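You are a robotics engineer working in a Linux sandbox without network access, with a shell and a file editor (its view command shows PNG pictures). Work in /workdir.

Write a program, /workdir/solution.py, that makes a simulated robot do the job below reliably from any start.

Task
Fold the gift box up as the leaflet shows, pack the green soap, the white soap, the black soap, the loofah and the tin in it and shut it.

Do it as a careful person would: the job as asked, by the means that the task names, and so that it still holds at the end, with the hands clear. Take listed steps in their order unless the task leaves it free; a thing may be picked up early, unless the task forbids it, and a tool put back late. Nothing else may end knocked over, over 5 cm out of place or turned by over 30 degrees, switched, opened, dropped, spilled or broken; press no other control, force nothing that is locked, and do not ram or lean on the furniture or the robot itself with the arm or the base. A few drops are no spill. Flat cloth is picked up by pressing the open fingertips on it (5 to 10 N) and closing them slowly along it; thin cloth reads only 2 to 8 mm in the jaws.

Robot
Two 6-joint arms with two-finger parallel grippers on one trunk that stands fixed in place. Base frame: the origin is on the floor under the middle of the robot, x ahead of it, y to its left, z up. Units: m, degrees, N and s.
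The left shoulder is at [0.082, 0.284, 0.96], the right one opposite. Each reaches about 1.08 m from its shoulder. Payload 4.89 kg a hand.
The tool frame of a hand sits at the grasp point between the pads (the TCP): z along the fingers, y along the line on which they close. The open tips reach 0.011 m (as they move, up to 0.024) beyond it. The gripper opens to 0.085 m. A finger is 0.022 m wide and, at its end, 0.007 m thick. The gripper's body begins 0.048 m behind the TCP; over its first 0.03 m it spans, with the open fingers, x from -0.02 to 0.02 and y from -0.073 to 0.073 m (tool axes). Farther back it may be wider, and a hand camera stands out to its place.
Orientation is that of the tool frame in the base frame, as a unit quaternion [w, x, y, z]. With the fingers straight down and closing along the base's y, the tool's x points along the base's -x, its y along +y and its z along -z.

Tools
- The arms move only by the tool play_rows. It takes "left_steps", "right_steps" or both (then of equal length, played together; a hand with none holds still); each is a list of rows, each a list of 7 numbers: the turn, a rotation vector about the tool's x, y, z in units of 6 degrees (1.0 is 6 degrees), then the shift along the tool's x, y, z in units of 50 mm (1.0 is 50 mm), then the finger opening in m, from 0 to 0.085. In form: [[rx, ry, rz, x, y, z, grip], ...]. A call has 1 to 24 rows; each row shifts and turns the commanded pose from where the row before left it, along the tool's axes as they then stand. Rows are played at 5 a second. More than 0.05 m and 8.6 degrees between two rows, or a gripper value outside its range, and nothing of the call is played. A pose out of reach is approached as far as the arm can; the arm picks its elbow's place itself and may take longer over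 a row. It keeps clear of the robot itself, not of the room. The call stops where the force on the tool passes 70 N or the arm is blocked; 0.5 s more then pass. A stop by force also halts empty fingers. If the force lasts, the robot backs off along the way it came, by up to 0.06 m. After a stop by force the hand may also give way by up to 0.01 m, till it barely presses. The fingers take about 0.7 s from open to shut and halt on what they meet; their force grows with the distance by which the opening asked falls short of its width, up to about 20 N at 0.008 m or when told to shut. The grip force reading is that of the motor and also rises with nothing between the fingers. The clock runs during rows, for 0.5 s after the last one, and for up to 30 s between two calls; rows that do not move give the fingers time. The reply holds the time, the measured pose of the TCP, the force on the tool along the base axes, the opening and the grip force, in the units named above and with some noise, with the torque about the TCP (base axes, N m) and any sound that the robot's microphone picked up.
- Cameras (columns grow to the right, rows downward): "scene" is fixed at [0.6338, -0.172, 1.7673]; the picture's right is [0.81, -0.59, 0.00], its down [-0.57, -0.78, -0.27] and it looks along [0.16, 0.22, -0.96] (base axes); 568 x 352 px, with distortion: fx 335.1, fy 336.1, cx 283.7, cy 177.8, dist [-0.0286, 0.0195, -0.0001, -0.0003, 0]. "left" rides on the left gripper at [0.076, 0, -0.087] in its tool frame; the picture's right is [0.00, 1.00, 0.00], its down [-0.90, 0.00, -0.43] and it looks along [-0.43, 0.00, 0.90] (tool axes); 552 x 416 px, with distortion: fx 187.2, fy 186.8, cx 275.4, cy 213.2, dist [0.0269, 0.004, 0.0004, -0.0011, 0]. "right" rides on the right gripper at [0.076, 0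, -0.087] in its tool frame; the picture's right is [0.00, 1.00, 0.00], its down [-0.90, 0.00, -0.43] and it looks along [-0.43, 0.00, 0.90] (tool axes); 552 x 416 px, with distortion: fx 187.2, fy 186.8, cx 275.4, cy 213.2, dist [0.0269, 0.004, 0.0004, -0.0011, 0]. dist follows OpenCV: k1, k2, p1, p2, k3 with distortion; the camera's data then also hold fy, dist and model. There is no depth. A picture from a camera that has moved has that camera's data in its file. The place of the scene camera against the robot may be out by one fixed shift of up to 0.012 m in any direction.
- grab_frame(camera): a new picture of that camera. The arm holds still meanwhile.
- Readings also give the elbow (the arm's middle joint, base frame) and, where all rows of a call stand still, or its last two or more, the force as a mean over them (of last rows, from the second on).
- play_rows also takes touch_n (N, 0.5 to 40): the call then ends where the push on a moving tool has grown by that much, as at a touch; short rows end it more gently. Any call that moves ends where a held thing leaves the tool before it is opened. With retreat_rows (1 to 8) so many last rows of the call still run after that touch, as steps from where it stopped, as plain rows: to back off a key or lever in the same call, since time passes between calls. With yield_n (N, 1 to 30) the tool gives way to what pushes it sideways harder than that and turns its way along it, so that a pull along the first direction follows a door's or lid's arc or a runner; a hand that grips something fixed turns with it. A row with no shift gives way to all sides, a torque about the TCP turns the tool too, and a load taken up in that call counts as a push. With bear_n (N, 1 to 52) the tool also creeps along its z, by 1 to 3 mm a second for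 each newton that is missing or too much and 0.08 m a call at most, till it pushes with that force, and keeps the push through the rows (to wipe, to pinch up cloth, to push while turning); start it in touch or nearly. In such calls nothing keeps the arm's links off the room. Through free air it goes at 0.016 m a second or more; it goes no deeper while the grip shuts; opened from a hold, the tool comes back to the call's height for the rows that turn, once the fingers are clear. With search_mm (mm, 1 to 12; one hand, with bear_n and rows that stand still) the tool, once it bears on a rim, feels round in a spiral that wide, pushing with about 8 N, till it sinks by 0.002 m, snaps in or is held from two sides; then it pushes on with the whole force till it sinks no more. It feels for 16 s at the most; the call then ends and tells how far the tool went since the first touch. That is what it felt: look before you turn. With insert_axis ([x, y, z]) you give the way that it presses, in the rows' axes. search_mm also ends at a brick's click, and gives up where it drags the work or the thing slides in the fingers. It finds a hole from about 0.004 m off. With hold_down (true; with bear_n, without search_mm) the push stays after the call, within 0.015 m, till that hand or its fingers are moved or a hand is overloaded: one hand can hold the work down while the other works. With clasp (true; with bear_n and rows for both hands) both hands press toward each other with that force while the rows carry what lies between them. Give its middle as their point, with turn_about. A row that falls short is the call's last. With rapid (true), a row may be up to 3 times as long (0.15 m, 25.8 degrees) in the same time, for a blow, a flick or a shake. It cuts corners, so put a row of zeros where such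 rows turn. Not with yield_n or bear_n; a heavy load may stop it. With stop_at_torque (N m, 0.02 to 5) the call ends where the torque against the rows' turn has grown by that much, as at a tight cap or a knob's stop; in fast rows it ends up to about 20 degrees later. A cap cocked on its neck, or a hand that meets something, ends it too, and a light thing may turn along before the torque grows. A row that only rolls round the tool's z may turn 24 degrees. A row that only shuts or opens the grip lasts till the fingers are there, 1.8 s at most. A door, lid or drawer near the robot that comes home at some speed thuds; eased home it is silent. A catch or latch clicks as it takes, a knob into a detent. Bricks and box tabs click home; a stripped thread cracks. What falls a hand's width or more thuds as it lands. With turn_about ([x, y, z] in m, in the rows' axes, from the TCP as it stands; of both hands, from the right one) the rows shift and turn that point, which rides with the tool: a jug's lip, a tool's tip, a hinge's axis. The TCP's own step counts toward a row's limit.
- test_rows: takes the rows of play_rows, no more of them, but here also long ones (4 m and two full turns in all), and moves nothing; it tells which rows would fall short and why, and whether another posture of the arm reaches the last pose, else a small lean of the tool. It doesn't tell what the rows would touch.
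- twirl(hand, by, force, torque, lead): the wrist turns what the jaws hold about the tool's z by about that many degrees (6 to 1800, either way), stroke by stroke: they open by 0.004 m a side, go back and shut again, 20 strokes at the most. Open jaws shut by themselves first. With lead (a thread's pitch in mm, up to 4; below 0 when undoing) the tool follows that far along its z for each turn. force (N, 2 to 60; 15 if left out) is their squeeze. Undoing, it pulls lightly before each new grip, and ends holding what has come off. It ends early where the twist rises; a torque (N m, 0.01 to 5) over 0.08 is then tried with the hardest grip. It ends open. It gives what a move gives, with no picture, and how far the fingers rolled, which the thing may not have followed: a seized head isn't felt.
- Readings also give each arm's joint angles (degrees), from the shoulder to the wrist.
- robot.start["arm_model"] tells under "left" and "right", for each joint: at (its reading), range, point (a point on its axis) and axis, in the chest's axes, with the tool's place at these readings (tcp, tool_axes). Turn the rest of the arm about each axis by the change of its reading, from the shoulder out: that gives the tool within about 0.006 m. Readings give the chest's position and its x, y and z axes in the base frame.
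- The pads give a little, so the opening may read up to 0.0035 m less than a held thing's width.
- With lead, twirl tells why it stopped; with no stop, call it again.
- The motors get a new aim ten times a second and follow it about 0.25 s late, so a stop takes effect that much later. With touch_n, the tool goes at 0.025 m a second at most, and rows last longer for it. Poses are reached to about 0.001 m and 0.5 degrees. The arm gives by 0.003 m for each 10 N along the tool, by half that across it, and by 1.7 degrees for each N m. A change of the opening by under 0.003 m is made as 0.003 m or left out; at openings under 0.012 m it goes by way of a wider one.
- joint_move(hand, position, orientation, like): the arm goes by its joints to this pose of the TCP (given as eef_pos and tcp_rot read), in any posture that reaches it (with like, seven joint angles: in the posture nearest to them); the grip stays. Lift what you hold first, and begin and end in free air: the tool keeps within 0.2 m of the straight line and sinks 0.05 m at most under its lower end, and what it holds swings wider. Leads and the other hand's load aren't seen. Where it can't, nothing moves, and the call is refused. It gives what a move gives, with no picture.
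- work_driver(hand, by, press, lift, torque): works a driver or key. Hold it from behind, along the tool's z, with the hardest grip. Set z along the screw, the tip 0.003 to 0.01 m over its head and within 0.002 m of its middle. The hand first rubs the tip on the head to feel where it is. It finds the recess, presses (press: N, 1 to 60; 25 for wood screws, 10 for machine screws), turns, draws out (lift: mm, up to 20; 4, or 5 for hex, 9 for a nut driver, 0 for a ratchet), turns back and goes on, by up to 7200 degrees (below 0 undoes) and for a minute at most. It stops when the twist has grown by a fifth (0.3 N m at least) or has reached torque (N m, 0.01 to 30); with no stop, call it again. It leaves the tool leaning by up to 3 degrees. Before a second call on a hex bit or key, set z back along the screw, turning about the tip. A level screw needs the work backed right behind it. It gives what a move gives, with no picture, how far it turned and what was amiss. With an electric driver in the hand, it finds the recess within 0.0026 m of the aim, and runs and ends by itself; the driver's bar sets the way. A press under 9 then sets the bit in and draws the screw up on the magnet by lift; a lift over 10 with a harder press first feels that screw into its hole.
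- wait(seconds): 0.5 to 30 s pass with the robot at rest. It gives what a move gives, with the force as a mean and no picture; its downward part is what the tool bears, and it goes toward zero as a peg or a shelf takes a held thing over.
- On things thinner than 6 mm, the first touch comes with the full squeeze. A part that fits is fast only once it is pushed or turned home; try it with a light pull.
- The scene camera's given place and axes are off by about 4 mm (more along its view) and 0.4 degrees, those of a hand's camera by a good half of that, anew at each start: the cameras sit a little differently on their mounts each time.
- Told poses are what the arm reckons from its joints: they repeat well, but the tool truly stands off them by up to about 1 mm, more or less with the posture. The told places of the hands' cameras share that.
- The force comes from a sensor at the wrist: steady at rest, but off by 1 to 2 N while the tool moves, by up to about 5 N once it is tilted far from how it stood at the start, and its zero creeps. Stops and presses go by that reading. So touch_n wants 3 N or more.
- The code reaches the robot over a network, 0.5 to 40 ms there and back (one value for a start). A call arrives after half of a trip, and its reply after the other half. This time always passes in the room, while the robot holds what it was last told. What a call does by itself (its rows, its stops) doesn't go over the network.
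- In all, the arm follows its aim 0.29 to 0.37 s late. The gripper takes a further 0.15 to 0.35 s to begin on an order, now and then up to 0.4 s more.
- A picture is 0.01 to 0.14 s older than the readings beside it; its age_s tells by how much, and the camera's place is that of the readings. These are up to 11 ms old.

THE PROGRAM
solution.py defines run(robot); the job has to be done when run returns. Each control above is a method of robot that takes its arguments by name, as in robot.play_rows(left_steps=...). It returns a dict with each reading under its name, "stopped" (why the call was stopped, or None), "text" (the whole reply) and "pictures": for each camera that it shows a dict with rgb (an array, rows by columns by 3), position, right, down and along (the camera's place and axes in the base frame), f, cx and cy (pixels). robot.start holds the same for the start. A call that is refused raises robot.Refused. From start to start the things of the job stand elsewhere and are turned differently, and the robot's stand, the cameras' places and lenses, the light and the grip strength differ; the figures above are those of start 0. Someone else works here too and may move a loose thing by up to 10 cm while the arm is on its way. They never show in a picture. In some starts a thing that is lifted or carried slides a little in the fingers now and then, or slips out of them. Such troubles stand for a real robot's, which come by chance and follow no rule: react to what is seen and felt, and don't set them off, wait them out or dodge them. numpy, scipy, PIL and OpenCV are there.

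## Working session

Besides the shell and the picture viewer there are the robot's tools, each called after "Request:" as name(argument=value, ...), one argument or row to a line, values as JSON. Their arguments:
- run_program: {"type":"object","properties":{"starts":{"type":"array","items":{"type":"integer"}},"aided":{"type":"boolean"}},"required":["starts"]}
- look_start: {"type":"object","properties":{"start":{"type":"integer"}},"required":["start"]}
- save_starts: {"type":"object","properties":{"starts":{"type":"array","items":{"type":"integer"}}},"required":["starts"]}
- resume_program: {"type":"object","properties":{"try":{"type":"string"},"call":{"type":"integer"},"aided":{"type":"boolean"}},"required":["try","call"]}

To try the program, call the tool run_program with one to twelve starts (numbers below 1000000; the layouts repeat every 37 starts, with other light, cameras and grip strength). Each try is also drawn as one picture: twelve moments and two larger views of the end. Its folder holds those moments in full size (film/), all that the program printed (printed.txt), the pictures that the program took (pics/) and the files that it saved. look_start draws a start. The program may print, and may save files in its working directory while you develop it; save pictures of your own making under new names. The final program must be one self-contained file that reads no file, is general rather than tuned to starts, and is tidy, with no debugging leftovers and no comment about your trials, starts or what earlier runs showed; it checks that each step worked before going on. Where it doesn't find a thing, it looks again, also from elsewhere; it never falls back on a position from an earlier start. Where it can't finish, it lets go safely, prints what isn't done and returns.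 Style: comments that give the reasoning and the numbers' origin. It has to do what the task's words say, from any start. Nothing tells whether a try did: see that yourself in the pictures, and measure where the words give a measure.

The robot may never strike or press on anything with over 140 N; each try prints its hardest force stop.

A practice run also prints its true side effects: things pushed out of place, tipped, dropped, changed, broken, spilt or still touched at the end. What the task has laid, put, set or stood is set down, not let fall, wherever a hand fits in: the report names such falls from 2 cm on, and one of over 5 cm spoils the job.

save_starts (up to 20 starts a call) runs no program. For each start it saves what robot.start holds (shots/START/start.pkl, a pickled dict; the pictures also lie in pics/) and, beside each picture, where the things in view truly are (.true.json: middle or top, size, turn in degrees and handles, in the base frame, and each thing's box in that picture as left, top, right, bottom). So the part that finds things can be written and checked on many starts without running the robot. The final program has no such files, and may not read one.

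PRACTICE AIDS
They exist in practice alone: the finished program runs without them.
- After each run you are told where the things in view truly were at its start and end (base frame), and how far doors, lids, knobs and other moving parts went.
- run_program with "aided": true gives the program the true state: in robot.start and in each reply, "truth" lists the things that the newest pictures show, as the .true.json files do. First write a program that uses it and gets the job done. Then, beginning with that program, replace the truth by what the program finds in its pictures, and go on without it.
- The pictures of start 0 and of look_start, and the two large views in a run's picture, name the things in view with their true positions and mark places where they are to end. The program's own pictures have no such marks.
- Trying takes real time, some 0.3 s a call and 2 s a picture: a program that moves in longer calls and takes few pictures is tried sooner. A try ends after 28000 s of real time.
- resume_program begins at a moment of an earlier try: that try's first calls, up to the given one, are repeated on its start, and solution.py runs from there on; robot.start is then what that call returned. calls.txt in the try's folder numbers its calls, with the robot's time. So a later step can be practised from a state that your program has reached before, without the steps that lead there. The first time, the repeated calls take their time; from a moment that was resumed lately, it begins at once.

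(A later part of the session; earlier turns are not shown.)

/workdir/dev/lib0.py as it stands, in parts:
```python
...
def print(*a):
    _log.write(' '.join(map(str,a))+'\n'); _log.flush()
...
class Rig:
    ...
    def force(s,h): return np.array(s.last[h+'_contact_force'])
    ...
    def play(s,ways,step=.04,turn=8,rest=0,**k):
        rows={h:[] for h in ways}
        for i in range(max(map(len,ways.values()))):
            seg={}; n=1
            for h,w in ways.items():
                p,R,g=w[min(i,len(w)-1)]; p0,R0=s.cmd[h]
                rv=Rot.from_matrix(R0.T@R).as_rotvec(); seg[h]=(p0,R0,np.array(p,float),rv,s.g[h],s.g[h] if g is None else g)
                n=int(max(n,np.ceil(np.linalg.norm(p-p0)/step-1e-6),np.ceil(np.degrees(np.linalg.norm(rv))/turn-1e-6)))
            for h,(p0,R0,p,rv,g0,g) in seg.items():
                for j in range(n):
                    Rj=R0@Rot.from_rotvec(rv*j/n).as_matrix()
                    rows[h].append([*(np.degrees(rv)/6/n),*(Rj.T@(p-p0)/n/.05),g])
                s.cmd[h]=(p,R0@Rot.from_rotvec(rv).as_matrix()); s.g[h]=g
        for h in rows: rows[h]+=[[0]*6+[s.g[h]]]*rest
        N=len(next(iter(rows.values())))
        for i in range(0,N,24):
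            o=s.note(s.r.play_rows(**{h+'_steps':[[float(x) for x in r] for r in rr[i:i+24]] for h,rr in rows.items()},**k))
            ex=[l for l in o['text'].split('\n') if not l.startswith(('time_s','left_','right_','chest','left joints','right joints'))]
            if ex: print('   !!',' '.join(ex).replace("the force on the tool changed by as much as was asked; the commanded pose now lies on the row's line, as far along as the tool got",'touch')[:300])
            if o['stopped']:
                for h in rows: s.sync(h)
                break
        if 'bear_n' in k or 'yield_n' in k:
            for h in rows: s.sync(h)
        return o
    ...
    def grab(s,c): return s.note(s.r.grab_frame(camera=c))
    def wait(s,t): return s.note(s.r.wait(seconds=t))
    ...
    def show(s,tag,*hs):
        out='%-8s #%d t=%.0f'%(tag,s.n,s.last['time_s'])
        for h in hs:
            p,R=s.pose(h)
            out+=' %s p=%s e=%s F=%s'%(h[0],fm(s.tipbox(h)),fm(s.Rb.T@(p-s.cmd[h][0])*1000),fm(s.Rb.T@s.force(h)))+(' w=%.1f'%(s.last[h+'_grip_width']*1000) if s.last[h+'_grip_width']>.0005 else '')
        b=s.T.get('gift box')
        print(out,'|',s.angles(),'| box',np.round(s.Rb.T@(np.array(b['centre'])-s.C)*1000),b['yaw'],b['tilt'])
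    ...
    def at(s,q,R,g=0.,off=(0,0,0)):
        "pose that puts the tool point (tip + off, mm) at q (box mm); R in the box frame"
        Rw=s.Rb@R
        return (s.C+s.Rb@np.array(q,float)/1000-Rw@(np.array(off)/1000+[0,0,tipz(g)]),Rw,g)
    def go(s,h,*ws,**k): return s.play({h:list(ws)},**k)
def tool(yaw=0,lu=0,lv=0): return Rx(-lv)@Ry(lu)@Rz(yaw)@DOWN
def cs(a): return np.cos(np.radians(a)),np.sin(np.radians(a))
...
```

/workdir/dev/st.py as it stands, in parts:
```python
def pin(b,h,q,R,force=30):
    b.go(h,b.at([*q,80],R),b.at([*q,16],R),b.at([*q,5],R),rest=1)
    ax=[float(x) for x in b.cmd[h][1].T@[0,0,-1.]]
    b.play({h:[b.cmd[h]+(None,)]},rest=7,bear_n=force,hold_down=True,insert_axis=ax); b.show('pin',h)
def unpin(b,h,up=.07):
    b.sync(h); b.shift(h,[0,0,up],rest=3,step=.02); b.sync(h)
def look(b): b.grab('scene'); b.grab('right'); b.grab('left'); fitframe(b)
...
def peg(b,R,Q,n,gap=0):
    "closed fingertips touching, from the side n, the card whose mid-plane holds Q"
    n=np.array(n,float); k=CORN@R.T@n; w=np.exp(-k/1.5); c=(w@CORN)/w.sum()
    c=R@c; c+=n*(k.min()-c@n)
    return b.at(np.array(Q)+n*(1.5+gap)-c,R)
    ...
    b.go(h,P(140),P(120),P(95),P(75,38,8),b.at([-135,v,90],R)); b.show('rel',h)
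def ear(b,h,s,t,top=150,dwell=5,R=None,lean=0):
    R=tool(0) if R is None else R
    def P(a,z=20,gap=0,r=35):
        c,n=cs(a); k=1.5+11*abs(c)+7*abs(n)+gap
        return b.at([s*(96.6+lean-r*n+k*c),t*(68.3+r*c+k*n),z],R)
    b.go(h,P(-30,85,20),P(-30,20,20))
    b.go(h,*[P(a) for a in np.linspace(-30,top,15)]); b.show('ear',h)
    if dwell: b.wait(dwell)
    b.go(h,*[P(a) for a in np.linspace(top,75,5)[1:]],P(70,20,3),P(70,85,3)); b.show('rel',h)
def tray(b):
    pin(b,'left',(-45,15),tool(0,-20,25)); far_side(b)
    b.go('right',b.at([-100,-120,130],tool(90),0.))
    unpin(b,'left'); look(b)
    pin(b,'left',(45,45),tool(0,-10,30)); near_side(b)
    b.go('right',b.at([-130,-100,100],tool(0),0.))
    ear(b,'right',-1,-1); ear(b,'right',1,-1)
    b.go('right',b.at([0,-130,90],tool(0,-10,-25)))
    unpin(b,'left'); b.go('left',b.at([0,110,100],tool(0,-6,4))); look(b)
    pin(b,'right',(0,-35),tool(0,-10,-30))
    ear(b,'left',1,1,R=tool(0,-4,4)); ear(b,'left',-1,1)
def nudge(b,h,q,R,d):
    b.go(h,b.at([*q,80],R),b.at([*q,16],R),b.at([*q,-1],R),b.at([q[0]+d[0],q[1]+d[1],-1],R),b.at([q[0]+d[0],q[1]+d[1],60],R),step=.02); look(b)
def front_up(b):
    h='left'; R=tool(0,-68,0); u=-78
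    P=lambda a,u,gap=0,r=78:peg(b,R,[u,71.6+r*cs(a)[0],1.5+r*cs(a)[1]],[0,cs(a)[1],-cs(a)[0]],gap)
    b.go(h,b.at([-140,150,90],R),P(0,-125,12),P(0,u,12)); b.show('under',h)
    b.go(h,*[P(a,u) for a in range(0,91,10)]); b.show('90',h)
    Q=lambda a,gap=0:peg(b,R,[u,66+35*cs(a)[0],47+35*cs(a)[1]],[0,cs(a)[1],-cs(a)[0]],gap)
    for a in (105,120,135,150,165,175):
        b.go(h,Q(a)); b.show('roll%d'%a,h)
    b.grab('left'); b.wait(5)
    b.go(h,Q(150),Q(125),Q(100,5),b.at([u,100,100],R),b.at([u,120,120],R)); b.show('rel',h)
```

Request:
run_program(
  starts=[0],
  aided=true,
)

```text
start 0: the program ran to its end; ended at 156 s after 72 calls; force stops 2, the hardest at 98 N; side effects: none; picture: runs/024_start0/film.png
truly, at the start (base frame, m): gift box middle [0.791, -0.045, 0.741], turned 175.0 degrees; green soap middle [0.744, 0.23, 0.758], turned -80.0 degrees; gift box inside top [0.791, -0.047, 0.743], turned 175.0 degrees; white soap middle [0.831, 0.239, 0.758], turned -91.0 degrees; black soap middle [0.919, 0.248, 0.758], turned -79.0 degrees; loofah middle [0.873, 0.326, 0.758], turned -84.0 degrees; tin middle [0.773, 0.317, 0.758], turned -84.0 degrees; gift box right back ear middle [0.664, -0.127, 0.741], turned to 0.0 degrees (shut 90.0, open 0.0); gift box right lid wing middle [0.665, -0.22, 0.741], turned to 0.0 degrees (shut 90.0, open 0.0); gift box right side middle [0.672, -0.034, 0.741], turned to 0.0 degrees (shut 90.0, open 0.0); goods board middle [0.827, 0.277, 0.744], turned -84.0 degrees; gift box back wall middle [0.782, -0.139, 0.741], turned to -0.0 degrees (shut 90.0, open 0.0); gift box right front ear middle [0.682, 0.062, 0.741], turned to -0.0 degrees (shut 90.0, open 0.0); gift box lid middle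 [0.774, -0.228, 0.741], turned to 0.0 degrees (shut 90.0, open 0.0); gift box lid flap middle [0.766, -0.312, 0.741], turned to 0.0 degrees (shut 90.0, open 0.0)
truly, at the end (base frame, m): gift box middle [0.718, -0.03, 0.742], turned 175.0 degrees; green soap middle [0.744, 0.23, 0.758], turned -80.0 degrees; gift box inside top [0.718, -0.031, 0.743], turned 175.0 degrees; white soap middle [0.831, 0.239, 0.758], turned -91.0 degrees; black soap middle [0.919, 0.248, 0.758], turned -79.0 degrees; loofah middle [0.873, 0.326, 0.758], turned -84.0 degrees; tin middle [0.773, 0.317, 0.758], turned -84.0 degrees; gift box back wall middle [0.71, -0.123, 0.741], turned to -0.0 degrees (shut 90.0, open 0.0); gift box right back ear middle [0.63, -0.109, 0.765], turned to 43.4 degrees (shut 90.0, open 0.0); gift box right front ear middle [0.655, 0.047, 0.766], turned to 84.6 degrees (shut 90.0, open 0.0); gift box right side middle [0.62, -0.021, 0.764], turned to 84.9 degrees (shut 90.0, open 0.0); gift box left back ear middle [0.808, -0.132, 0.764], turned to 1.0 degrees (shut 90.0, open 0.0); gift box left side middle [0.817, -0.038, 0.764], turned to 83.6 degrees (shut 90.0, open 0.0); gift box left front ear middle [0.795, 0.033, 0.767], turned to 87.7 degrees (shut 90.0, open 0.0); gift box wall top middle [0.729, 0.09, 0.742], turned to 1.2 degrees (shut 90.0, open 0.0); gift box lid middle [0.702, -0.212, 0.741], turned to 0.0 degrees (shut 90.0, open 0.0)
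truly, parts that move: gift box right back ear turns from 90 (shut) to 0 (open) degrees: 0 at the start, -56.7 to 77.8 on the way, 43.4 at the end; gift box right lid wing turns from 90 (shut) to 0 (open) degrees: 0 at the start, 0 to 0 on the way, 0 at the end; gift box right side turns from 90 (shut) to 0 (open) degrees: 0 at the start, 0 to 154 on the way, 84.9 at the end; gift box back wall turns from 90 (shut) to 0 (open) degrees: -0 at the start, -0 to 0.1 on the way, -0 at the end; gift box right front ear turns from 90 (shut) to 0 (open) degrees: -0 at the start, -56.7 to 145.8 on the way, 84.6 at the end; gift box lid turns from 90 (shut) to 0 (open) degrees: 0 at the start, 0 to 0 on the way, 0 at the end; gift box lid flap turns from 90 (shut) to 0 (open) degrees: 0 at the start, 0 to 0 on the way, 0 at the end; gift box front wall turns from 90 (shut) to 0 (open) degrees: -0 at the start, -0 to 1 on the way, 0 at the end
```

```bash
cd /workdir && ./L | grep -v '!! stopped.*touch' | cut -c1-170; ./M -4; tail -1 runs/024*/calls.txt
```

```text
/workdir/runs/024_start0
press    #4 t=6 l p=(-9.8,90.5,5.1) e=(0.2,0.5,5.1) F=(-1.3,3.3,9.0) r p=(-10.0,-169.4,5.3) e=(-0.0,0.5,5.3) F=(-2.7,-0.5,10.0) |  | box [0. 0. 2.] 175.0 0
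dragged  #5 t=10 l p=(-7.8,90.4,4.9) e=(2.1,0.6,4.9) F=(2.4,2.4,8.9) r p=(-7.3,-169.3,5.3) e=(2.5,0.6,5.2) F=(4.0,-0.2,11.4) |  | box [13.  1.  2.] 179.0 0
frame [ 0.6906 -0.0594] -1.28 n 5 res 0.0004
pin      #12 t=16 l p=(-44.4,15.2,5.9) e=(0.0,0.0,0.0) F=(-6.8,3.7,31.1) |  | box [ 0. -1.  1.] 179.0 0
0.014120089280478254 44.92954493298552
up       #16 t=26 r p=(99.1,-6.0,30.1) e=(4.0,-1.1,2.8) F=(11.6,-1.8,3.9) w=63.5 | LS=38 | box [ 0. -1.  1.] 178.0 0
rel      #17 t=28 r p=(117.4,-5.7,5.0) e=(-0.1,-0.8,0.1) F=(-0.1,0.4,-0.3) w=60.8 | LS=16 | box [ 0. -1.  1.] 178.0 0
up       #18 t=30 r p=(68.0,-5.2,38.3) e=(1.3,-0.3,1.3) F=(4.6,0.9,0.6) w=61.6 | LS=89 | box [ 0. -1.  1.] 178.0 0
over     #19 t=32 r p=(34.4,-4.6,27.0) e=(4.6,0.3,10.4) F=(6.0,0.7,15.7) w=63.8 | LBE=-14 LFE=-14 LS=143 | box [ 0. -1.  1.] 178.0 0
dwell    #20 t=41 r p=(31.5,-4.7,21.5) e=(1.9,0.2,5.5) F=(2.4,1.3,8.1) w=61.6 | LBE=-54 LFE=-54 LS=153 | box [ 0. -1.  1.] 178.0 0
rel      #21 t=43 r p=(89.3,-5.9,92.6) e=(0.6,-0.9,-0.1) F=(-0.5,0.5,-0.2) w=60.0 | LBE=-25 LFE=-25 LS=90 | box [ 0. -1.  1.] 178.0 0
frame [ 0.6912 -0.0604] -1.53 n 5 res 0.0004
pin      #28 t=52 l p=(45.3,44.6,4.3) e=(0.0,0.0,0.0) F=(-7.8,2.1,30.2) | LBE=-25 LFE=-25 LS=90 | box [-0.  0.  1.] 179.0 0
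under    #29 t=55 r p=(-132.2,-19.8,-23.4) e=(0.0,0.2,0.8) F=(-6.6,-1.2,-0.7) | LFE=-25 LS=90 RS=2 | box [-0. -1.  1.] 179.0 0
over     #30 t=58 r p=(-63.6,-20.5,22.5) e=(-2.3,-0.5,8.4) F=(-16.5,-3.7,14.7) | LFE=-25 LS=90 RBE=-23 RFE=-23 RS=146 | box [ 4. -0.  1.] 179.0 0
dwell    #31 t=66 r p=(-61.0,-20.5,18.2) e=(0.3,-0.5,4.1) F=(-7.2,-1.5,5.3) | LFE=-25 LS=90 RBE=-57 RFE=-57 RS=154 | box [ 4. -0.  1.] 179.0 0
rel      #32 t=68 r p=(-133.6,-20.5,91.6) e=(1.5,-0.5,1.7) F=(-2.7,-1.7,0.3) | LFE=-25 LS=90 RBE=-30 RFE=-30 RS=91 | box [ 4. -0.  1.] 179.0 0
ear      #35 t=76 r p=(-65.6,-45.4,20.7) e=(1.2,-0.1,0.7) F=(-0.2,-1.3,1.0) | FW=1 LFE=-25 LS=90 RBE=78 RS=91 | box [25. 34.  1.] 174.0 0
rel      #37 t=84 r p=(-67.5,-95.2,85.7) e=(1.5,-1.1,0.7) F=(-0.0,0.3,0.0) | FW=1 LFE=-25 LS=90 RBE=43 RS=91 | box [25. 34.  1.] 174.0 0
ear      #39 t=91 r p=(66.8,-45.1,19.7) e=(0.5,0.0,-0.3) F=(0.1,0.2,-0.2) | FW=1 LBE=1 LFE=-25 LS=90 RS=91 | box [25. 34.  1.] 174.0 0
rel      #41 t=98 r p=(70.1,-95.1,85.3) e=(1.5,-0.9,0.3) F=(-1.0,0.3,-0.5) | FW=1 LBE=1 LFE=-25 LS=90 RS=91 | box [25. 34.  1.] 174.0 0
frame [ 0.7148 -0.028 ] -5.93 n 6 res 0.0004
pin      #49 t=108 r p=(0.8,-35.7,4.5) e=(0.0,0.0,0.0) F=(-7.6,-1.2,30.3) | FW=1 LBE=1 LS=90 RBE=43 RFE=-30 RS=91 | box [ 0. -0.  1.] 174.0 0
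ear      #51 t=115 l p=(66.7,45.9,20.4) e=(0.3,0.7,0.4) F=(-1.6,0.9,0.6) | LBE=1 LFE=149 LS=84 RBE=43 RS=91 WT=1 | box [-1. -0.  1.] 175.0 0
rel      #53 t=122 l p=(69.6,94.5,85.0) e=(0.9,0.4,0.0) F=(-0.5,1.5,-0.2) | LBE=1 LFE=88 LS=84 RBE=43 RS=91 WT=1 | box [-1. -0.  1.] 175.0 0
ear      #55 t=128 l p=(-66.2,45.8,20.0) e=(0.4,0.5,-0.0) F=(-0.8,1.7,-0.4) | LBE=1 LS=84 RBE=43 RFE=146 RS=86 WT=1 | box [1. 0. 1.] 175.0 0
rel      #57 t=136 l p=(-69.0,94.7,85.5) e=(-0.1,0.5,0.5) F=(-0.5,0.4,-0.2) | LBE=1 LS=84 RBE=43 RFE=85 RS=85 WT=1 | box [1. 0. 1.] 175.0 0
   !! stops so far: 1, the hardest at 87 N stopped in row 14 (left hand): the force on the tool passed its limit at 87 N (the readings are from after the stop); the comma
under    #58 t=139 l p=(-109.9,149.5,-22.9) e=(0.0,0.0,0.0) F=(-9.9,-0.4,0.3) w=5.3 | LBE=1 LS=84 RBE=43 RFE=85 RS=85 WT=1 | box [ 2. -1.  1.] 175.0 0
   !! stops so far: 2, the hardest at 98 N stopped in row 3 (left hand): the force on the tool passed its limit at 98 N (the readings are from after the stop); the comman
90       #59 t=140 l p=(-110.3,149.9,-22.6) e=(0.0,0.0,0.0) F=(-12.3,-0.1,2.5) | LBE=1 LFE=88 LS=84 RBE=43 RFE=85 RS=85 | box [ 4. -2.  1.] 175.0 0
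   !! stops so far: 2, the hardest at 98 N
roll105  #60 t=142 l p=(-74.2,62.7,90.0) e=(-0.1,0.1,-1.0) F=(-3.0,1.3,-0.7) | LBE=1 LFE=88 LS=84 RBE=43 RFE=85 RS=85 | box [ 3. -2.  1.] 175.0 0
   !! stops so far: 2, the hardest at 98 N
roll120  #61 t=143 l p=(-74.7,54.1,87.4) e=(-0.9,0.2,-1.1) F=(-3.1,1.3,0.1) | LBE=1 LFE=88 LS=84 RBE=43 RFE=85 RS=85 | box [ 3. -2.  1.] 175.0 0
   !! stops so far: 2, the hardest at 98 N
roll135  #62 t=144 l p=(-74.8,46.2,82.4) e=(-1.0,-0.1,-1.0) F=(-2.4,1.7,-0.2) | LBE=1 LFE=88 LS=84 RBE=43 RFE=85 RS=85 | box [ 3. -2.  1.] 175.0 0
   !! stops so far: 2, the hardest at 98 N
roll150  #63 t=145 l p=(-74.7,39.8,76.4) e=(-0.9,-0.3,-0.1) F=(-2.1,1.4,0.0) | LBE=1 LFE=88 LS=84 RBE=43 RFE=85 RS=85 | box [ 3. -2.  1.] 175.0 0
   !! stops so far: 2, the hardest at 98 N
roll165  #64 t=146 l p=(-74.5,34.9,67.8) e=(-0.7,-0.3,-0.6) F=(-2.5,0.6,0.1) | LBE=1 LFE=88 LS=84 RBE=43 RFE=85 RS=85 | box [ 3. -2.  1.] 175.0 0
   !! stops so far: 2, the hardest at 98 N
roll175  #65 t=147 l p=(-74.6,32.6,61.5) e=(-0.8,0.3,-0.8) F=(-2.8,1.1,-0.5) | LBE=1 LFE=88 LS=84 RBE=43 RFE=85 RS=85 | box [ 3. -2.  1.] 175.0 0
   !! stops so far: 2, the hardest at 98 N
rel      #68 t=154 l p=(-79.0,119.5,120.1) e=(-1.1,-0.5,-0.2) F=(-3.2,1.1,-0.1) | LBE=1 LFE=88 LS=84 RBE=43 RFE=85 RS=85 | box [ 3. -2.  1.] 175.0 0
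   !! stops so far: 2, the hardest at 98 N
frame [ 0.7181 -0.0297] -4.99 n 5 res 0.0003
end      #72 t=156 | LBE=1 LFE=88 LS=84 RBE=43 RFE=85 RS=85 WT=1 | box [-0. -0.  2.] 175.0 0
['085_left.png', '090_scene.png', '091_right.png', '092_left.png']
72 155.8 s grab_frame
```

```bash
cd /workdir && cat > dev/e2.py <<'EOF'
def run(robot):
    b=Rig(robot); look(b); h='right'; s=t=-1; R=tool(0)
    def P(a,z=20,gap=0,r=35):
        c,n=cs(a); k=1.5+11*abs(c)+7*abs(n)+gap
        return b.at([s*(96.6-r*n+k*c),t*(68.3+r*c+k*n),z],R)
    b.go(h,P(-30,85,20),P(-30,20,20))
    for a in np.linspace(-30,150,15):
        b.go(h,P(a)); b.show('%.0f'%a,h)
        if np.linalg.norm(b.force(h))>8: b.grab(h); b.grab('left'); break
EOF
cat dev/lib0.py dev/st.py dev/e2.py > solution.py
```

```text
(no output)
```

Request:
resume_program(
  try="024_start0",
  call=33,
  aided=true,
)

```text
start 0: the program ran to its end; ended at 86 s after 19 calls; force stops 0; side effects: gift box is still touched; gift box right back ear is still touched; picture: runs/025_start0/film.png
truly, at the start (base frame, m): gift box middle [0.791, -0.045, 0.741], turned 175.0 degrees; green soap middle [0.744, 0.23, 0.758], turned -80.0 degrees; gift box inside top [0.791, -0.047, 0.743], turned 175.0 degrees; white soap middle [0.831, 0.239, 0.758], turned -91.0 degrees; black soap middle [0.919, 0.248, 0.758], turned -79.0 degrees; loofah middle [0.873, 0.326, 0.758], turned -84.0 degrees; tin middle [0.773, 0.317, 0.758], turned -84.0 degrees; gift box right back ear middle [0.664, -0.127, 0.741], turned to 0.0 degrees (shut 90.0, open 0.0); gift box right lid wing middle [0.665, -0.22, 0.741], turned to 0.0 degrees (shut 90.0, open 0.0); gift box right side middle [0.672, -0.034, 0.741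], turned to 0.0 degrees (shut 90.0, open 0.0); goods board middle [0.827, 0.277, 0.744], turned -84.0 degrees; gift box back wall middle [0.782, -0.139, 0.741], turned to -0.0 degrees (shut 90.0, open 0.0); gift box right front ear middle [0.682, 0.062, 0.741], turned to -0.0 degrees (shut 90.0, open 0.0); gift box lid middle [0.774, -0.228, 0.741], turned to 0.0 degrees (shut 90.0, open 0.0); gift box lid flap middle [0.766, -0.312, 0.741], turned to 0.0 degrees (shut 90.0, open 0.0)
truly, at the end (base frame, m): gift box middle [0.695, -0.061, 0.741], turned 179.0 degrees; green soap middle [0.744, 0.23, 0.758], turned -80.0 degrees; gift box inside top [0.695, -0.063, 0.743], turned 179.0 degrees; white soap middle [0.831, 0.239, 0.758], turned -91.0 degrees; black soap middle [0.919, 0.248, 0.758], turned -79.0 degrees; loofah middle [0.873, 0.326, 0.758], turned -84.0 degrees; tin middle [0.773, 0.317, 0.758], turned -84.0 degrees; gift box right back ear middle [0.61, -0.107, 0.765], turned to 147.2 degrees (shut 90.0, open 0.0); gift box right side middle [0.596, -0.06, 0.764], turned to 85.3 degrees (shut 90.0, open 0.0); gift box front wall middle [0.696, 0.033, 0.742], turned to 0.1 degrees (shut 90.0, open 0.0); gift box left front ear middle [0.804, 0.032, 0.764], turned to -25.0 degrees (shut 90.0, open 0.0); gift box wall top middle [0.696, 0.059, 0.742], turned to 0.1 degrees (shut 90.0, open 0.0); gift box left side middle [0.791, -0.062, 0.764], turned to 89.6 degrees (shut 90.0, open 0.0); gift box back wall middle [0.694, -0.155, 0.741], turned to -0.0 degrees (shut 90.0, open 0.0); gift box inner wall middle [0.696, 0.085, 0.742], turned to -0.0 degrees (shut 90.0, open 0.0); gift box right front ear middle [0.583, 0.033, 0.763], turned to -29.7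 degrees (shut 90.0, open 0.0)
truly, parts that move: gift box right back ear turns from 90 (shut) to 0 (open) degrees: 0 at the start, -56.7 to 147.2 on the way, 147.2 at the end; gift box right lid wing turns from 90 (shut) to 0 (open) degrees: 0 at the start, 0 to 0 on the way, 0 at the end; gift box right side turns from 90 (shut) to 0 (open) degrees: 0 at the start, 0 to 154 on the way, 85.3 at the end; gift box back wall turns from 90 (shut) to 0 (open) degrees: -0 at the start, -0 to 0.1 on the way, -0 at the end; gift box right front ear turns from 90 (shut) to 0 (open) degrees: -0 at the start, -56.7 to -0 on the way, -29.7 at the end; gift box lid turns from 90 (shut) to 0 (open) degrees: 0 at the start, 0 to 0 on the way, -0 at the end; gift box lid flap turns from 90 (shut) to 0 (open) degrees: 0 at the start, 0 to 0 on the way, 0 at the end; gift box front wall turns from 90 (shut) to 0 (open) degrees: -0 at the start, -0 to 0.1 on the way, 0.1 at the end
```

```bash
cd /workdir && ./L | grep -v '!! stopped.*touch' | cut -c1-170; ./M -2
```

```text
/workdir/runs/025_start0
frame [ 0.6946 -0.0609] -0.54 n 4 res 0.0004
-30      #5 t=74 r p=(-126.2,-91.4,19.5) e=(0.5,-0.2,-0.5) F=(-0.1,0.5,0.4) | LFE=-25 LS=90 RBE=-30 RS=91 | box [ 0. -0.  1.] 179.0 0
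-17      #6 t=74 r p=(-120.3,-97.7,19.4) e=(-0.0,-0.2,-0.6) F=(-0.4,0.4,-0.4) | LFE=-25 LS=90 RBE=-17 RS=91 | box [ 0. -0.  1.] 179.0 0
-4       #7 t=75 r p=(-112.8,-102.1,19.4) e=(-0.7,-0.0,-0.6) F=(-1.2,0.6,-0.1) | LFE=-25 LS=90 RBE=-5 RS=91 | box [ 0. -0.  1.] 179.0 0
9        #8 t=76 r p=(-104.3,-105.1,19.3) e=(0.4,-0.4,-0.7) F=(-1.0,0.3,0.1) | LFE=-25 LS=90 RBE=8 RS=91 | box [ 0. -0.  1.] 179.0 0
21       #9 t=77 r p=(-97.0,-106.7,19.6) e=(0.0,-0.7,-0.4) F=(-1.0,0.4,0.4) | LFE=-25 LS=90 RBE=20 RS=91 | box [ 0. -0.  1.] 179.0 0
34       #10 t=78 r p=(-89.2,-105.8,19.4) e=(-0.3,-0.5,-0.6) F=(-1.8,-0.3,-0.6) | LFE=-25 LS=90 RBE=32 RS=91 | box [ 0. -0.  1.] 179.0 0
47       #11 t=79 r p=(-81.4,-102.8,19.8) e=(-0.9,-0.4,-0.2) F=(-4.4,-0.4,-0.4) | LFE=-25 LS=90 RBE=46 RS=93 | box [ 0. -0.  1.] 179.0 0
60       #12 t=80 r p=(-72.7,-97.3,19.5) e=(0.0,-0.3,-0.5) F=(-0.9,-1.0,-0.2) | LFE=-25 LS=90 RBE=63 RS=92 | box [ 0. -0.  1.] 179.0 0
73       #13 t=81 r p=(-67.2,-89.9,19.0) e=(-0.7,-0.5,-1.0) F=(-0.6,-0.4,0.1) | LFE=-25 LS=90 RBE=78 RS=92 | box [ 0. -0.  1.] 179.0 0
86       #14 t=82 r p=(-63.8,-81.2,19.5) e=(-1.4,-1.1,-0.5) F=(-1.1,-1.0,0.6) | LFE=-25 LS=90 RBE=92 RS=92 | box [ 0. -0.  1.] 179.0 0
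99       #15 t=83 r p=(-61.7,-73.7,19.5) e=(-1.3,-0.8,-0.5) F=(-0.6,-1.1,0.3) | LFE=-25 LS=90 RBE=108 RS=92 | box [ 0. -0.  1.] 179.0 0
111      #16 t=84 r p=(-60.3,-67.2,19.7) e=(-0.7,-0.6,-0.3) F=(-0.7,-0.5,0.1) | LFE=-25 LS=90 RBE=119 RS=92 | box [ 0. -0.  1.] 179.0 0
124      #17 t=84 r p=(-60.7,-60.8,19.2) e=(-0.6,-1.2,-0.8) F=(-0.1,-0.5,0.0) | LFE=-25 LS=90 RBE=128 RS=91 | box [ 0. -0.  1.] 179.0 0
137      #18 t=85 r p=(-62.7,-53.3,19.9) e=(-0.5,-1.0,-0.1) F=(-0.2,-0.3,0.3) | LFE=-25 LS=90 RBE=136 RS=88 | box [ 0. -0.  1.] 179.0 0
150      #19 t=86 r p=(-67.2,-45.9,19.6) e=(-0.7,-0.8,-0.4) F=(0.2,0.0,0.0) | LFE=-25 LS=90 RBE=147 RFE=-30 RS=85 | box [ 0. -0.  1.] 179.0 0
['046_right.png', '047_left.png']
```

```bash
cd /workdir && python3 - <<'EOF'
s=open('/workdir/dev/st.py').read()
i=s.index('def ear('); j=s.index('def tray')
s=s[:i]+'''def ear(b,h,s,t,top=152,dwell=5,first=-30):
    def P(a,z=14,gap=0,r=40):
        c,n=cs(a); N=np.array([s*c,t*n,0]); R=tool(0,10*N[0],18*N[1])
        return peg(b,R,[s*(96.6-r*n),t*(68.3+r*c),z],N,gap)
    b.go(h,P(first,85,18),P(first,14,18))
    b.go(h,*[P(a) for a in np.linspace(first,top,15)]); b.show('ear',h)
    if dwell: b.wait(dwell)
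    b.go(h,*[P(a) for a in np.linspace(top,75,5)[1:]],P(70,14,3),P(70,80,3)); b.show('rel',h)
def true_side(b,h,s,v,to=93):
    P=lambda a,z,gap=0:peg(b,tool(0,8*s,0),[s*(96.6+33*cs(a)[0]),v,z],[s,0,0],gap)
    b.go(h,P(90,80,20),P(90,34,20),P(to,34),P(to,34),P(90,34,12),P(90,80,12)); b.show('trued',h)
'''+s[j:]
s=s.replace("ear(b,'left',1,1,R=tool(0,-4,4)); ear(b,'left',-1,1)","ear(b,'left',1,1); true_side(b,'left',1,40); ear(b,'left',-1,1); true_side(b,'left',-1,40)")
s=s.replace("""    b.go('right',b.at([-130,-100,100],tool(0),0.))
""","""    b.go('right',b.at([-130,-100,100],tool(0),0.))
def ears(b):
""")
open('/workdir/dev/st.py','w').write(s)
s=open('/workdir/dev/lib0.py').read()
s=s.replace("if not l.startswith(('time_s',","if not l.startswith(('stops so far','time_s',")
s=s.replace("            if ex: print(","            if ex and 'touch_n' not in k: print(")
open('/workdir/dev/lib0.py','w').write(s)
EOF
cat > dev/e2.py <<'EOF'
def run(robot):
    b=Rig(robot); look(b)
    ears(b)
    front_up(b)
    unpin(b,'right'); look(b); b.show('end')
EOF
cat dev/lib0.py dev/st.py dev/e2.py > solution.py
```

```text
(no output)
```

Request:
resume_program(
  try="024_start0",
  call=33,
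  aided=true,
)

```text
start 0: the program ran to its end; ended at 163 s after 44 calls; force stops 0; side effects: none; picture: runs/026_start0/film.png
truly, at the start (base frame, m): gift box middle [0.791, -0.045, 0.741], turned 175.0 degrees; green soap middle [0.744, 0.23, 0.758], turned -80.0 degrees; gift box inside top [0.791, -0.047, 0.743], turned 175.0 degrees; white soap middle [0.831, 0.239, 0.758], turned -91.0 degrees; black soap middle [0.919, 0.248, 0.758], turned -79.0 degrees; loofah middle [0.873, 0.326, 0.758], turned -84.0 degrees; tin middle [0.773, 0.317, 0.758], turned -84.0 degrees; gift box right back ear middle [0.664, -0.127, 0.741], turned to 0.0 degrees (shut 90.0, open 0.0); gift box right lid wing middle [0.665, -0.22, 0.741], turned to 0.0 degrees (shut 90.0, open 0.0); gift box right side middle [0.672, -0.034, 0.741], turned to 0.0 degrees (shut 90.0, open 0.0); goods board middle [0.827, 0.277, 0.744], turned -84.0 degrees; gift box back wall middle [0.782, -0.139, 0.741], turned to -0.0 degrees (shut 90.0, open 0.0); gift box right front ear middle [0.682, 0.062, 0.741], turned to -0.0 degrees (shut 90.0, open 0.0); gift box lid middle [0.774, -0.228, 0.741], turned to 0.0 degrees (shut 90.0, open 0.0); gift box lid flap middle [0.766, -0.312, 0.741], turned to 0.0 degrees (shut 90.0, open 0.0)
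truly, at the end (base frame, m): gift box middle [0.694, -0.061, 0.742], turned 180.0 degrees; green soap middle [0.744, 0.23, 0.758], turned -80.0 degrees; gift box inside top [0.694, -0.062, 0.743], turned 180.0 degrees; white soap middle [0.831, 0.239, 0.758], turned -91.0 degrees; black soap middle [0.919, 0.248, 0.758], turned -79.0 degrees; loofah middle [0.873, 0.326, 0.758], turned -84.0 degrees; tin middle [0.773, 0.317, 0.758], turned -84.0 degrees; gift box right back ear middle [0.622, -0.13, 0.765], turned to 87.9 degrees (shut 90.0, open 0.0); gift box back wall middle [0.694, -0.155, 0.742], turned to 0.0 degrees (shut 90.0, open 0.0); gift box left back ear middle [0.767, -0.129, 0.766], turned to 89.1 degrees (shut 90.0, open 0.0); gift box right side middle [0.597, -0.06, 0.764], turned to 87.1 degrees (shut 90.0, open 0.0); gift box left side middle [0.793, -0.061, 0.764], turned to 85.7 degrees (shut 90.0, open 0.0); gift box lid middle [0.694, -0.244, 0.742], turned to -0.0 degrees (shut 90.0, open 0.0); gift box front wall middle [0.695, 0.034, 0.742], turned to 0.1 degrees (shut 90.0, open 0.0); gift box right front ear middle [0.583, 0.033, 0.763], turned to -29.6 degrees (shut 90.0, open 0.0); gift box wall top middle [0.695, 0.06, 0.742], turned to 0.1 degrees (shut 90.0, open 0.0)
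truly, parts that move: gift box right back ear turns from 90 (shut) to 0 (open) degrees: 0 at the start, -29.7 to 151.5 on the way, 87.9 at the end; gift box right lid wing turns from 90 (shut) to 0 (open) degrees: 0 at the start, 0 to 0 on the way, 0 at the end; gift box right side turns from 90 (shut) to 0 (open) degrees: 0 at the start, 0 to 90.7 on the way, 87.1 at the end; gift box back wall turns from 90 (shut) to 0 (open) degrees: -0 at the start, -0 to 0.1 on the way, 0 at the end; gift box right front ear turns from 90 (shut) to 0 (open) degrees: -0 at the start, -29.7 to -0 on the way, -29.6 at the end; gift box lid turns from 90 (shut) to 0 (open) degrees: 0 at the start, -0.1 to 0 on the way, -0 at the end; gift box lid flap turns from 90 (shut) to 0 (open) degrees: 0 at the start, 0 to 0 on the way, 0 at the end; gift box front wall turns from 90 (shut) to 0 (open) degrees: 0.1 at the start, 0.1 to 0.1 on the way, 0.1 at the end
```

```bash
cd /workdir && ./L | cut -c1-170; ./M -4; tail -1 runs/026*/calls.txt
```

```text
/workdir/runs/026_start0
frame [ 0.6946 -0.0609] -0.54 n 4 res 0.0004
ear      #5 t=77 r p=(-65.2,-37.3,11.2) e=(0.2,-0.4,-0.6) F=(0.5,-0.4,0.7) | LFE=-25 LS=90 RBE=152 RFE=-30 RS=88 | box [ 0. -0.  1.] 179.0 0
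rel      #7 t=84 r p=(-71.4,-90.3,77.9) e=(-0.1,-0.5,-0.4) F=(-0.1,0.4,0.1) | LFE=-25 LS=90 RBE=88 RS=87 | box [ 0. -0.  1.] 179.0 0
ear      #9 t=91 r p=(65.6,-37.0,11.6) e=(0.1,-0.2,-0.3) F=(-1.7,-0.3,-0.2) | LBE=152 LFE=-25 LS=86 RBE=88 RS=87 | box [ 0. -0.  1.] 179.0 0
rel      #11 t=99 r p=(70.3,-90.8,78.0) e=(-1.1,-1.0,-0.3) F=(0.3,0.7,-0.1) | LBE=89 LFE=-25 LS=86 RS=87 | box [ 0. -0.  1.] 179.0 0
frame [ 0.6933 -0.0611] -0.52 n 4 res 0.0005
pin      #19 t=108 r p=(0.8,-34.5,4.5) e=(0.0,0.0,0.0) F=(-6.4,-0.3,30.8) | LBE=89 LS=86 RBE=88 RS=87 | box [-0.  0.  1.] 180.0 0
   !! left hand out of reach, approached as far as the arm can: row 4 (row 4: joint 3 at its end (1 is at the shoulder); short by 0.01 m and 1.0 degrees)
ear      #21 t=114 l p=(56.8,38.2,82.9) e=(-9.1,1.7,70.9) F=(-1.1,0.4,0.4) | LBE=89 LFE=-25 LS=86 RBE=88 RS=87 | box [1. 0. 1.] 180.0 0
rel      #23 t=123 l p=(61.7,92.1,148.3) e=(-10.1,2.4,70.0) F=(-1.1,0.9,1.6) | LBE=89 LFE=-25 LS=86 RBE=88 RS=87 | box [1. 0. 1.] 180.0 0
trued    #24 t=126 l p=(111.3,42.2,150.4) e=(-10.2,2.5,71.9) F=(-0.5,0.5,-0.2) | LBE=89 LFE=-25 LS=86 RBE=88 RS=87 | box [1. 0. 1.] 180.0 0
ear      #26 t=132 l p=(-74.2,37.9,80.4) e=(-9.2,1.2,68.6) F=(-0.4,0.7,0.5) | LBE=89 LS=86 RBE=88 RFE=-30 RS=87 | box [1. 0. 1.] 180.0 0
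rel      #28 t=139 l p=(-80.5,91.8,146.0) e=(-9.5,2.2,67.6) F=(-1.5,0.6,0.9) | LBE=89 LS=86 RBE=88 RFE=-30 RS=87 | box [1. 0. 1.] 180.0 0
trued    #29 t=142 l p=(-130.4,42.1,145.7) e=(-9.9,2.4,67.1) F=(-0.6,0.7,-0.4) | LBE=89 LS=86 RBE=88 RFE=-30 RS=87 | box [2. 0. 1.] 180.0 0
under    #30 t=145 l p=(-89.6,150.3,44.1) e=(-7.7,0.9,65.9) F=(-2.2,1.4,0.6) | LBE=89 LS=86 RBE=88 RFE=-30 RS=87 | box [2. 0. 1.] 180.0 0
90       #31 t=148 l p=(-87.0,79.6,147.6) e=(-9.1,2.7,67.7) F=(-1.9,1.6,-0.8) | LBE=89 LS=86 RBE=88 RFE=-30 RS=87 | box [2. 0. 1.] 180.0 0
roll105  #32 t=149 l p=(-83.5,65.4,159.2) e=(-9.5,3.1,68.0) F=(-1.8,1.6,-0.1) | LBE=89 LS=86 RBE=88 RFE=-30 RS=87 | box [2. 0. 1.] 180.0 0
roll120  #33 t=150 l p=(-83.2,56.7,156.1) e=(-9.5,3.0,67.5) F=(-2.6,1.1,-0.7) | LBE=89 LS=86 RBE=88 RFE=-30 RS=87 | box [2. 0. 1.] 180.0 0
roll135  #34 t=150 l p=(-82.9,48.7,151.4) e=(-9.2,2.7,67.9) F=(-2.3,1.2,-0.2) | LBE=89 LS=86 RBE=88 RFE=-30 RS=87 | box [2. 0. 1.] 180.0 0
roll150  #35 t=151 l p=(-83.2,42.7,144.5) e=(-9.4,2.8,67.9) F=(-2.8,1.7,-0.3) | LBE=89 LS=86 RBE=88 RFE=-30 RS=87 | box [2. 0. 1.] 180.0 0
roll165  #36 t=152 l p=(-82.7,37.5,137.1) e=(-9.0,2.7,68.6) F=(-2.7,1.4,-0.7) | LBE=89 LS=86 RBE=88 RFE=-30 RS=87 | box [2. 0. 1.] 180.0 0
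roll175  #37 t=153 l p=(-82.7,34.8,130.6) e=(-9.0,2.8,68.2) F=(-3.1,1.5,0.3) | LBE=89 LS=86 RBE=88 RFE=-30 RS=87 | box [2. 0. 1.] 180.0 0
rel      #40 t=160 l p=(-87.9,123.4,187.7) e=(-10.1,3.7,67.2) F=(-2.9,0.9,-0.9) | LBE=89 LS=86 RBE=88 RS=87 | box [2. 0. 1.] 180.0 0
frame [ 0.6942 -0.0606] -0.17 n 6 res 0.0004
end      #44 t=163 | LBE=89 LS=86 RBE=88 RFE=-30 RS=87 | box [-0. -0.  2.] 180.0 0
['093_left.png', '098_scene.png', '099_right.png', '100_left.png']
77 163.0 s grab_frame
```

```bash
cd /workdir && python3 - <<'EOF'
s=open('/workdir/dev/st.py').read()
s=s.replace("R=tool(0,10*N[0],18*N[1])","R=tool(0,0,18*t*max(n,0))")
s=s.replace("peg(b,tool(0,8*s,0),[s*(96.6+33","peg(b,tool(0,0,8*np.sign(v)),[s*(96.6+33")
s=s.replace("""    pin(b,'right',(0,-35),tool(0,-10,-30))
    ear(b,'left',1,1)""","""def ears2(b):
    pin(b,'right',(0,-35),tool(0,-10,-30))
    ear(b,'left',1,1)""")
open('/workdir/dev/st.py','w').write(s)
s=open('/workdir/dev/lib0.py').read()
s=s.replace("""            if o['stopped']:
""","""            if 'out of reach' in o['text'] or 'passed its limit' in o['text']: raise RuntimeError(' '.join(ex)[:200])
            if o['stopped']:
""")
open('/workdir/dev/lib0.py','w').write(s)
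EOF
cat > dev/e2.py <<'EOF'
def run(robot):
    b=Rig(robot); look(b)
    ears2(b)
    front_up(b)
    unpin(b,'right'); look(b); b.show('end')
EOF
cat dev/lib0.py dev/st.py dev/e2.py > solution.py
```

```text
(no output)
```

Request:
resume_program(
  try="026_start0",
  call=50,
  aided=true,
)

```text
start 0: the program ran to its end; ended at 163 s after 30 calls; force stops 0; side effects: none; picture: runs/027_start0/film.png
truly, at the start (base frame, m): gift box middle [0.791, -0.045, 0.741], turned 175.0 degrees; green soap middle [0.744, 0.23, 0.758], turned -80.0 degrees; gift box inside top [0.791, -0.047, 0.743], turned 175.0 degrees; white soap middle [0.831, 0.239, 0.758], turned -91.0 degrees; black soap middle [0.919, 0.248, 0.758], turned -79.0 degrees; loofah middle [0.873, 0.326, 0.758], turned -84.0 degrees; tin middle [0.773, 0.317, 0.758], turned -84.0 degrees; gift box right back ear middle [0.664, -0.127, 0.741], turned to 0.0 degrees (shut 90.0, open 0.0); gift box right lid wing middle [0.665, -0.22, 0.741], turned to 0.0 degrees (shut 90.0, open 0.0); gift box right side middle [0.672, -0.034, 0.741], turned to 0.0 degrees (shut 90.0, open 0.0); goods board middle [0.827, 0.277, 0.744], turned -84.0 degrees; gift box back wall middle [0.782, -0.139, 0.741], turned to -0.0 degrees (shut 90.0, open 0.0); gift box right front ear middle [0.682, 0.062, 0.741], turned to -0.0 degrees (shut 90.0, open 0.0); gift box lid middle [0.774, -0.228, 0.741], turned to 0.0 degrees (shut 90.0, open 0.0); gift box lid flap middle [0.766, -0.312, 0.741], turned to 0.0 degrees (shut 90.0, open 0.0)
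truly, at the end (base frame, m): gift box middle [0.694, -0.062, 0.742], turned 180.0 degrees; green soap middle [0.744, 0.23, 0.758], turned -80.0 degrees; gift box inside top [0.694, -0.063, 0.743], turned 180.0 degrees; white soap middle [0.831, 0.239, 0.758], turned -91.0 degrees; black soap middle [0.919, 0.248, 0.758], turned -79.0 degrees; loofah middle [0.873, 0.326, 0.758], turned -84.0 degrees; tin middle [0.773, 0.317, 0.758], turned -84.0 degrees; gift box right back ear middle [0.622, -0.13, 0.764], turned to 87.9 degrees (shut 90.0, open 0.0); gift box back wall middle [0.693, -0.156, 0.742], turned to 0.0 degrees (shut 90.0, open 0.0); gift box left back ear middle [0.764, -0.13, 0.764], turned to 89.1 degrees (shut 90.0, open 0.0); gift box right side middle [0.597, -0.061, 0.764], turned to 89.7 degrees (shut 90.0, open 0.0); gift box inner wall middle [0.694, 0.037, 0.806], turned to 1.5 degrees (shut 90.0, open 0.0); gift box right front ear middle [0.626, 0.008, 0.764], turned to 88.6 degrees (shut 90.0, open 0.0); gift box left side middle [0.79, -0.062, 0.764], turned to 90.1 degrees (shut 90.0, open 0.0); gift box wall top middle [0.694, 0.038, 0.78], turned to 39.1 degrees (shut 90.0, open 0.0); gift box front wall middle [0.694, 0.024, 0.759], turned to 51.7 degrees (shut 90.0, open 0.0)
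truly, parts that move: gift box right back ear turns from 90 (shut) to 0 (open) degrees: 0 at the start, -29.7 to 151.5 on the way, 87.9 at the end; gift box right lid wing turns from 90 (shut) to 0 (open) degrees: 0 at the start, 0 to 0 on the way, 0 at the end; gift box right side turns from 90 (shut) to 0 (open) degrees: 0 at the start, 0 to 90.7 on the way, 89.7 at the end; gift box back wall turns from 90 (shut) to 0 (open) degrees: -0 at the start, -0 to 0.1 on the way, 0 at the end; gift box right front ear turns from 90 (shut) to 0 (open) degrees: -0 at the start, -29.7 to 152.2 on the way, 88.6 at the end; gift box lid turns from 90 (shut) to 0 (open) degrees: 0 at the start, -0.1 to 0 on the way, -0 at the end; gift box lid flap turns from 90 (shut) to 0 (open) degrees: 0 at the start, 0 to 0 on the way, 0 at the end; gift box front wall turns from 90 (shut) to 0 (open) degrees: 0.1 at the start, 0.1 to 90.7 on the way, 51.7 at the end
```

```bash
cd /workdir && ./L | cut -c1-170; ./M -4; tail -1 runs/027*/calls.txt
```

```text
/workdir/runs/027_start0
frame [ 0.6933 -0.0611] -0.52 n 4 res 0.0005
pin      #5 t=109 r p=(-0.1,-34.7,4.4) e=(0.0,0.0,0.0) F=(-5.9,0.1,29.8) | LBE=89 LS=86 RBE=88 RS=87 | box [-0.  0.  1.] 179.0 0
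ear      #7 t=115 l p=(65.3,38.3,13.6) e=(0.0,1.1,0.1) F=(-1.5,1.3,0.4) | LBE=89 LFE=151 LS=86 RBE=88 RS=87 | box [1. 0. 1.] 180.0 0
rel      #9 t=123 l p=(70.9,91.0,79.1) e=(-0.6,0.9,0.3) F=(-1.4,0.8,1.7) | LBE=89 LFE=89 LS=86 RBE=88 RS=87 | box [1. 0. 1.] 180.0 0
trued    #10 t=125 l p=(121.3,41.7,79.9) e=(0.2,1.7,-0.1) F=(-0.7,1.1,0.1) | LBE=89 LFE=89 LS=90 RBE=88 RS=87 | box [1. 0. 1.] 180.0 0
ear      #12 t=131 l p=(-65.1,38.4,12.9) e=(0.1,1.3,-0.6) F=(-0.7,1.9,0.9) | LBE=89 LS=90 RBE=88 RFE=152 RS=88 | box [1. 0. 1.] 180.0 0
rel      #14 t=139 l p=(-71.8,91.1,78.4) e=(-0.4,1.0,-0.4) F=(-0.9,1.4,1.5) | LBE=89 LS=90 RBE=88 RFE=89 RS=86 | box [1. 0. 1.] 180.0 0
trued    #15 t=141 l p=(-121.5,40.7,79.9) e=(-0.5,0.6,-0.1) F=(-0.7,0.5,0.4) | LBE=89 LFE=89 LS=90 RBE=88 RFE=89 RS=90 | box [1. 0. 1.] 180.0 0
under    #16 t=146 l p=(-82.9,150.4,-22.0) e=(-0.8,0.8,0.1) F=(-1.9,1.1,0.3) | LBE=89 LS=90 RBE=88 RFE=89 RS=90 | box [1. 0. 1.] 180.0 0
90       #17 t=148 l p=(-78.7,78.6,78.9) e=(-0.7,1.5,-0.6) F=(-3.2,3.5,-1.8) | FW=91 IW=5 LBE=89 LS=90 RBE=88 RFE=90 RS=90 WT=7 | box [1. 0. 1.] 180.0 0
roll105  #18 t=149 l p=(-74.6,63.9,91.3) e=(-0.5,1.3,0.4) F=(-2.9,5.7,-1.3) | FW=91 IW=12 LBE=89 LS=90 RBE=88 RFE=90 RS=90 WT=14 | box [1. 0. 1.] 180.0 0
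roll120  #19 t=150 l p=(-74.1,55.6,90.0) e=(-0.2,1.7,1.7) F=(-2.3,4.9,0.6) | FW=91 IW=13 LBE=89 LS=90 RBE=88 RFE=91 RS=90 WT=23 | box [1. 0. 1.] 180.0 0
roll135  #20 t=151 l p=(-74.0,48.0,84.7) e=(-0.2,1.7,1.4) F=(-2.1,5.7,1.1) | FW=91 IW=13 LBE=89 LS=90 RBE=88 RFE=91 RS=90 WT=33 | box [1. 0. 1.] 180.0 0
roll150  #21 t=152 l p=(-74.1,41.7,78.1) e=(-0.3,1.6,1.7) F=(-1.4,5.8,1.9) | FW=91 IW=13 LBE=89 LS=90 RBE=88 RFE=91 RS=90 WT=46 | box [1. 0. 1.] 180.0 0
roll165  #22 t=152 l p=(-74.4,36.3,70.6) e=(-0.6,1.1,2.3) F=(-1.9,4.0,2.6) | FW=91 IW=13 LBE=89 LS=90 RBE=88 RFE=91 RS=90 WT=59 | box [1. 0. 1.] 180.0 0
roll175  #23 t=153 l p=(-74.2,33.4,64.4) e=(-0.3,1.1,2.3) F=(-2.0,3.8,2.3) | FW=91 IW=12 LBE=89 LS=90 RBE=88 RFE=91 RS=90 WT=69 | box [1. 0. 1.] 180.0 0
rel      #26 t=160 l p=(-79.1,120.6,120.0) e=(-1.1,0.6,-0.1) F=(-2.4,1.5,-1.2) | FW=52 IW=2 LBE=89 LFE=89 LS=90 RBE=88 RFE=89 RS=90 | box [1. 0. 1.] 180.0 0
frame [ 0.6936 -0.0616] -0.33 n 5 res 0.0004
end      #30 t=163 | FW=52 IW=2 LBE=89 LS=90 RBE=88 RFE=89 RS=90 WT=39 | box [ 0. -0.  2.] 180.0 0
['096_left.png', '101_scene.png', '102_right.png', '103_left.png']
80 163.3 s grab_frame
```

```bash
cd /workdir && python3 - <<'EOF'
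s=open('/workdir/dev/st.py').read()
i=s.index('def front_up')
s=s[:i]+'''def front_up(b):
    h='left'; R=tool(0,-68,0); u=-76
    P=lambda a,u,gap=0,r=78:peg(b,R,[u,71.6+r*cs(a)[0],1.5+r*cs(a)[1]],[0,cs(a)[1],-cs(a)[0]],gap)
    b.go(h,b.at([-140,150,90],R),P(0,-125,12),P(0,u,12)); b.show('under',h)
    b.go(h,*[P(a,u) for a in range(0,91,10)]); b.show('90',h)
    def Q(a,gap=0):
        R=tool(0,np.interp(a,[95,190],[-68,-22]),0); c,n=cs(a)
        return peg(b,R,[-70,np.interp(a,[90,180],[70,65])+32*c,np.interp(a,[90,180],[50,46.5])+32*n],[0,n,-c],gap)
    b.go(h,*[Q(a) for a in (105,120,135,150,165,180)]); b.show('roll',h)
    for a in (195,210,225,235):
        b.go(h,Q(a)); b.show('roll%d'%a,h)
    b.grab('left'); b.wait(5); b.show('dwell',h)
    b.go(h,*[Q(a,g) for a,g in((210,0),(180,0),(150,2),(125,8),(100,12))],b.at([u,100,120],tool(0,-40,0))); b.show('rel',h)
'''
open('/workdir/dev/st.py','w').write(s)
EOF
cat > dev/e2.py <<'EOF'
def run(robot):
    b=Rig(robot); look(b)
    front_up(b)
    look(b); b.show('end')
EOF
cat dev/lib0.py dev/st.py dev/e2.py > solution.py
```

```text
(no output)
```

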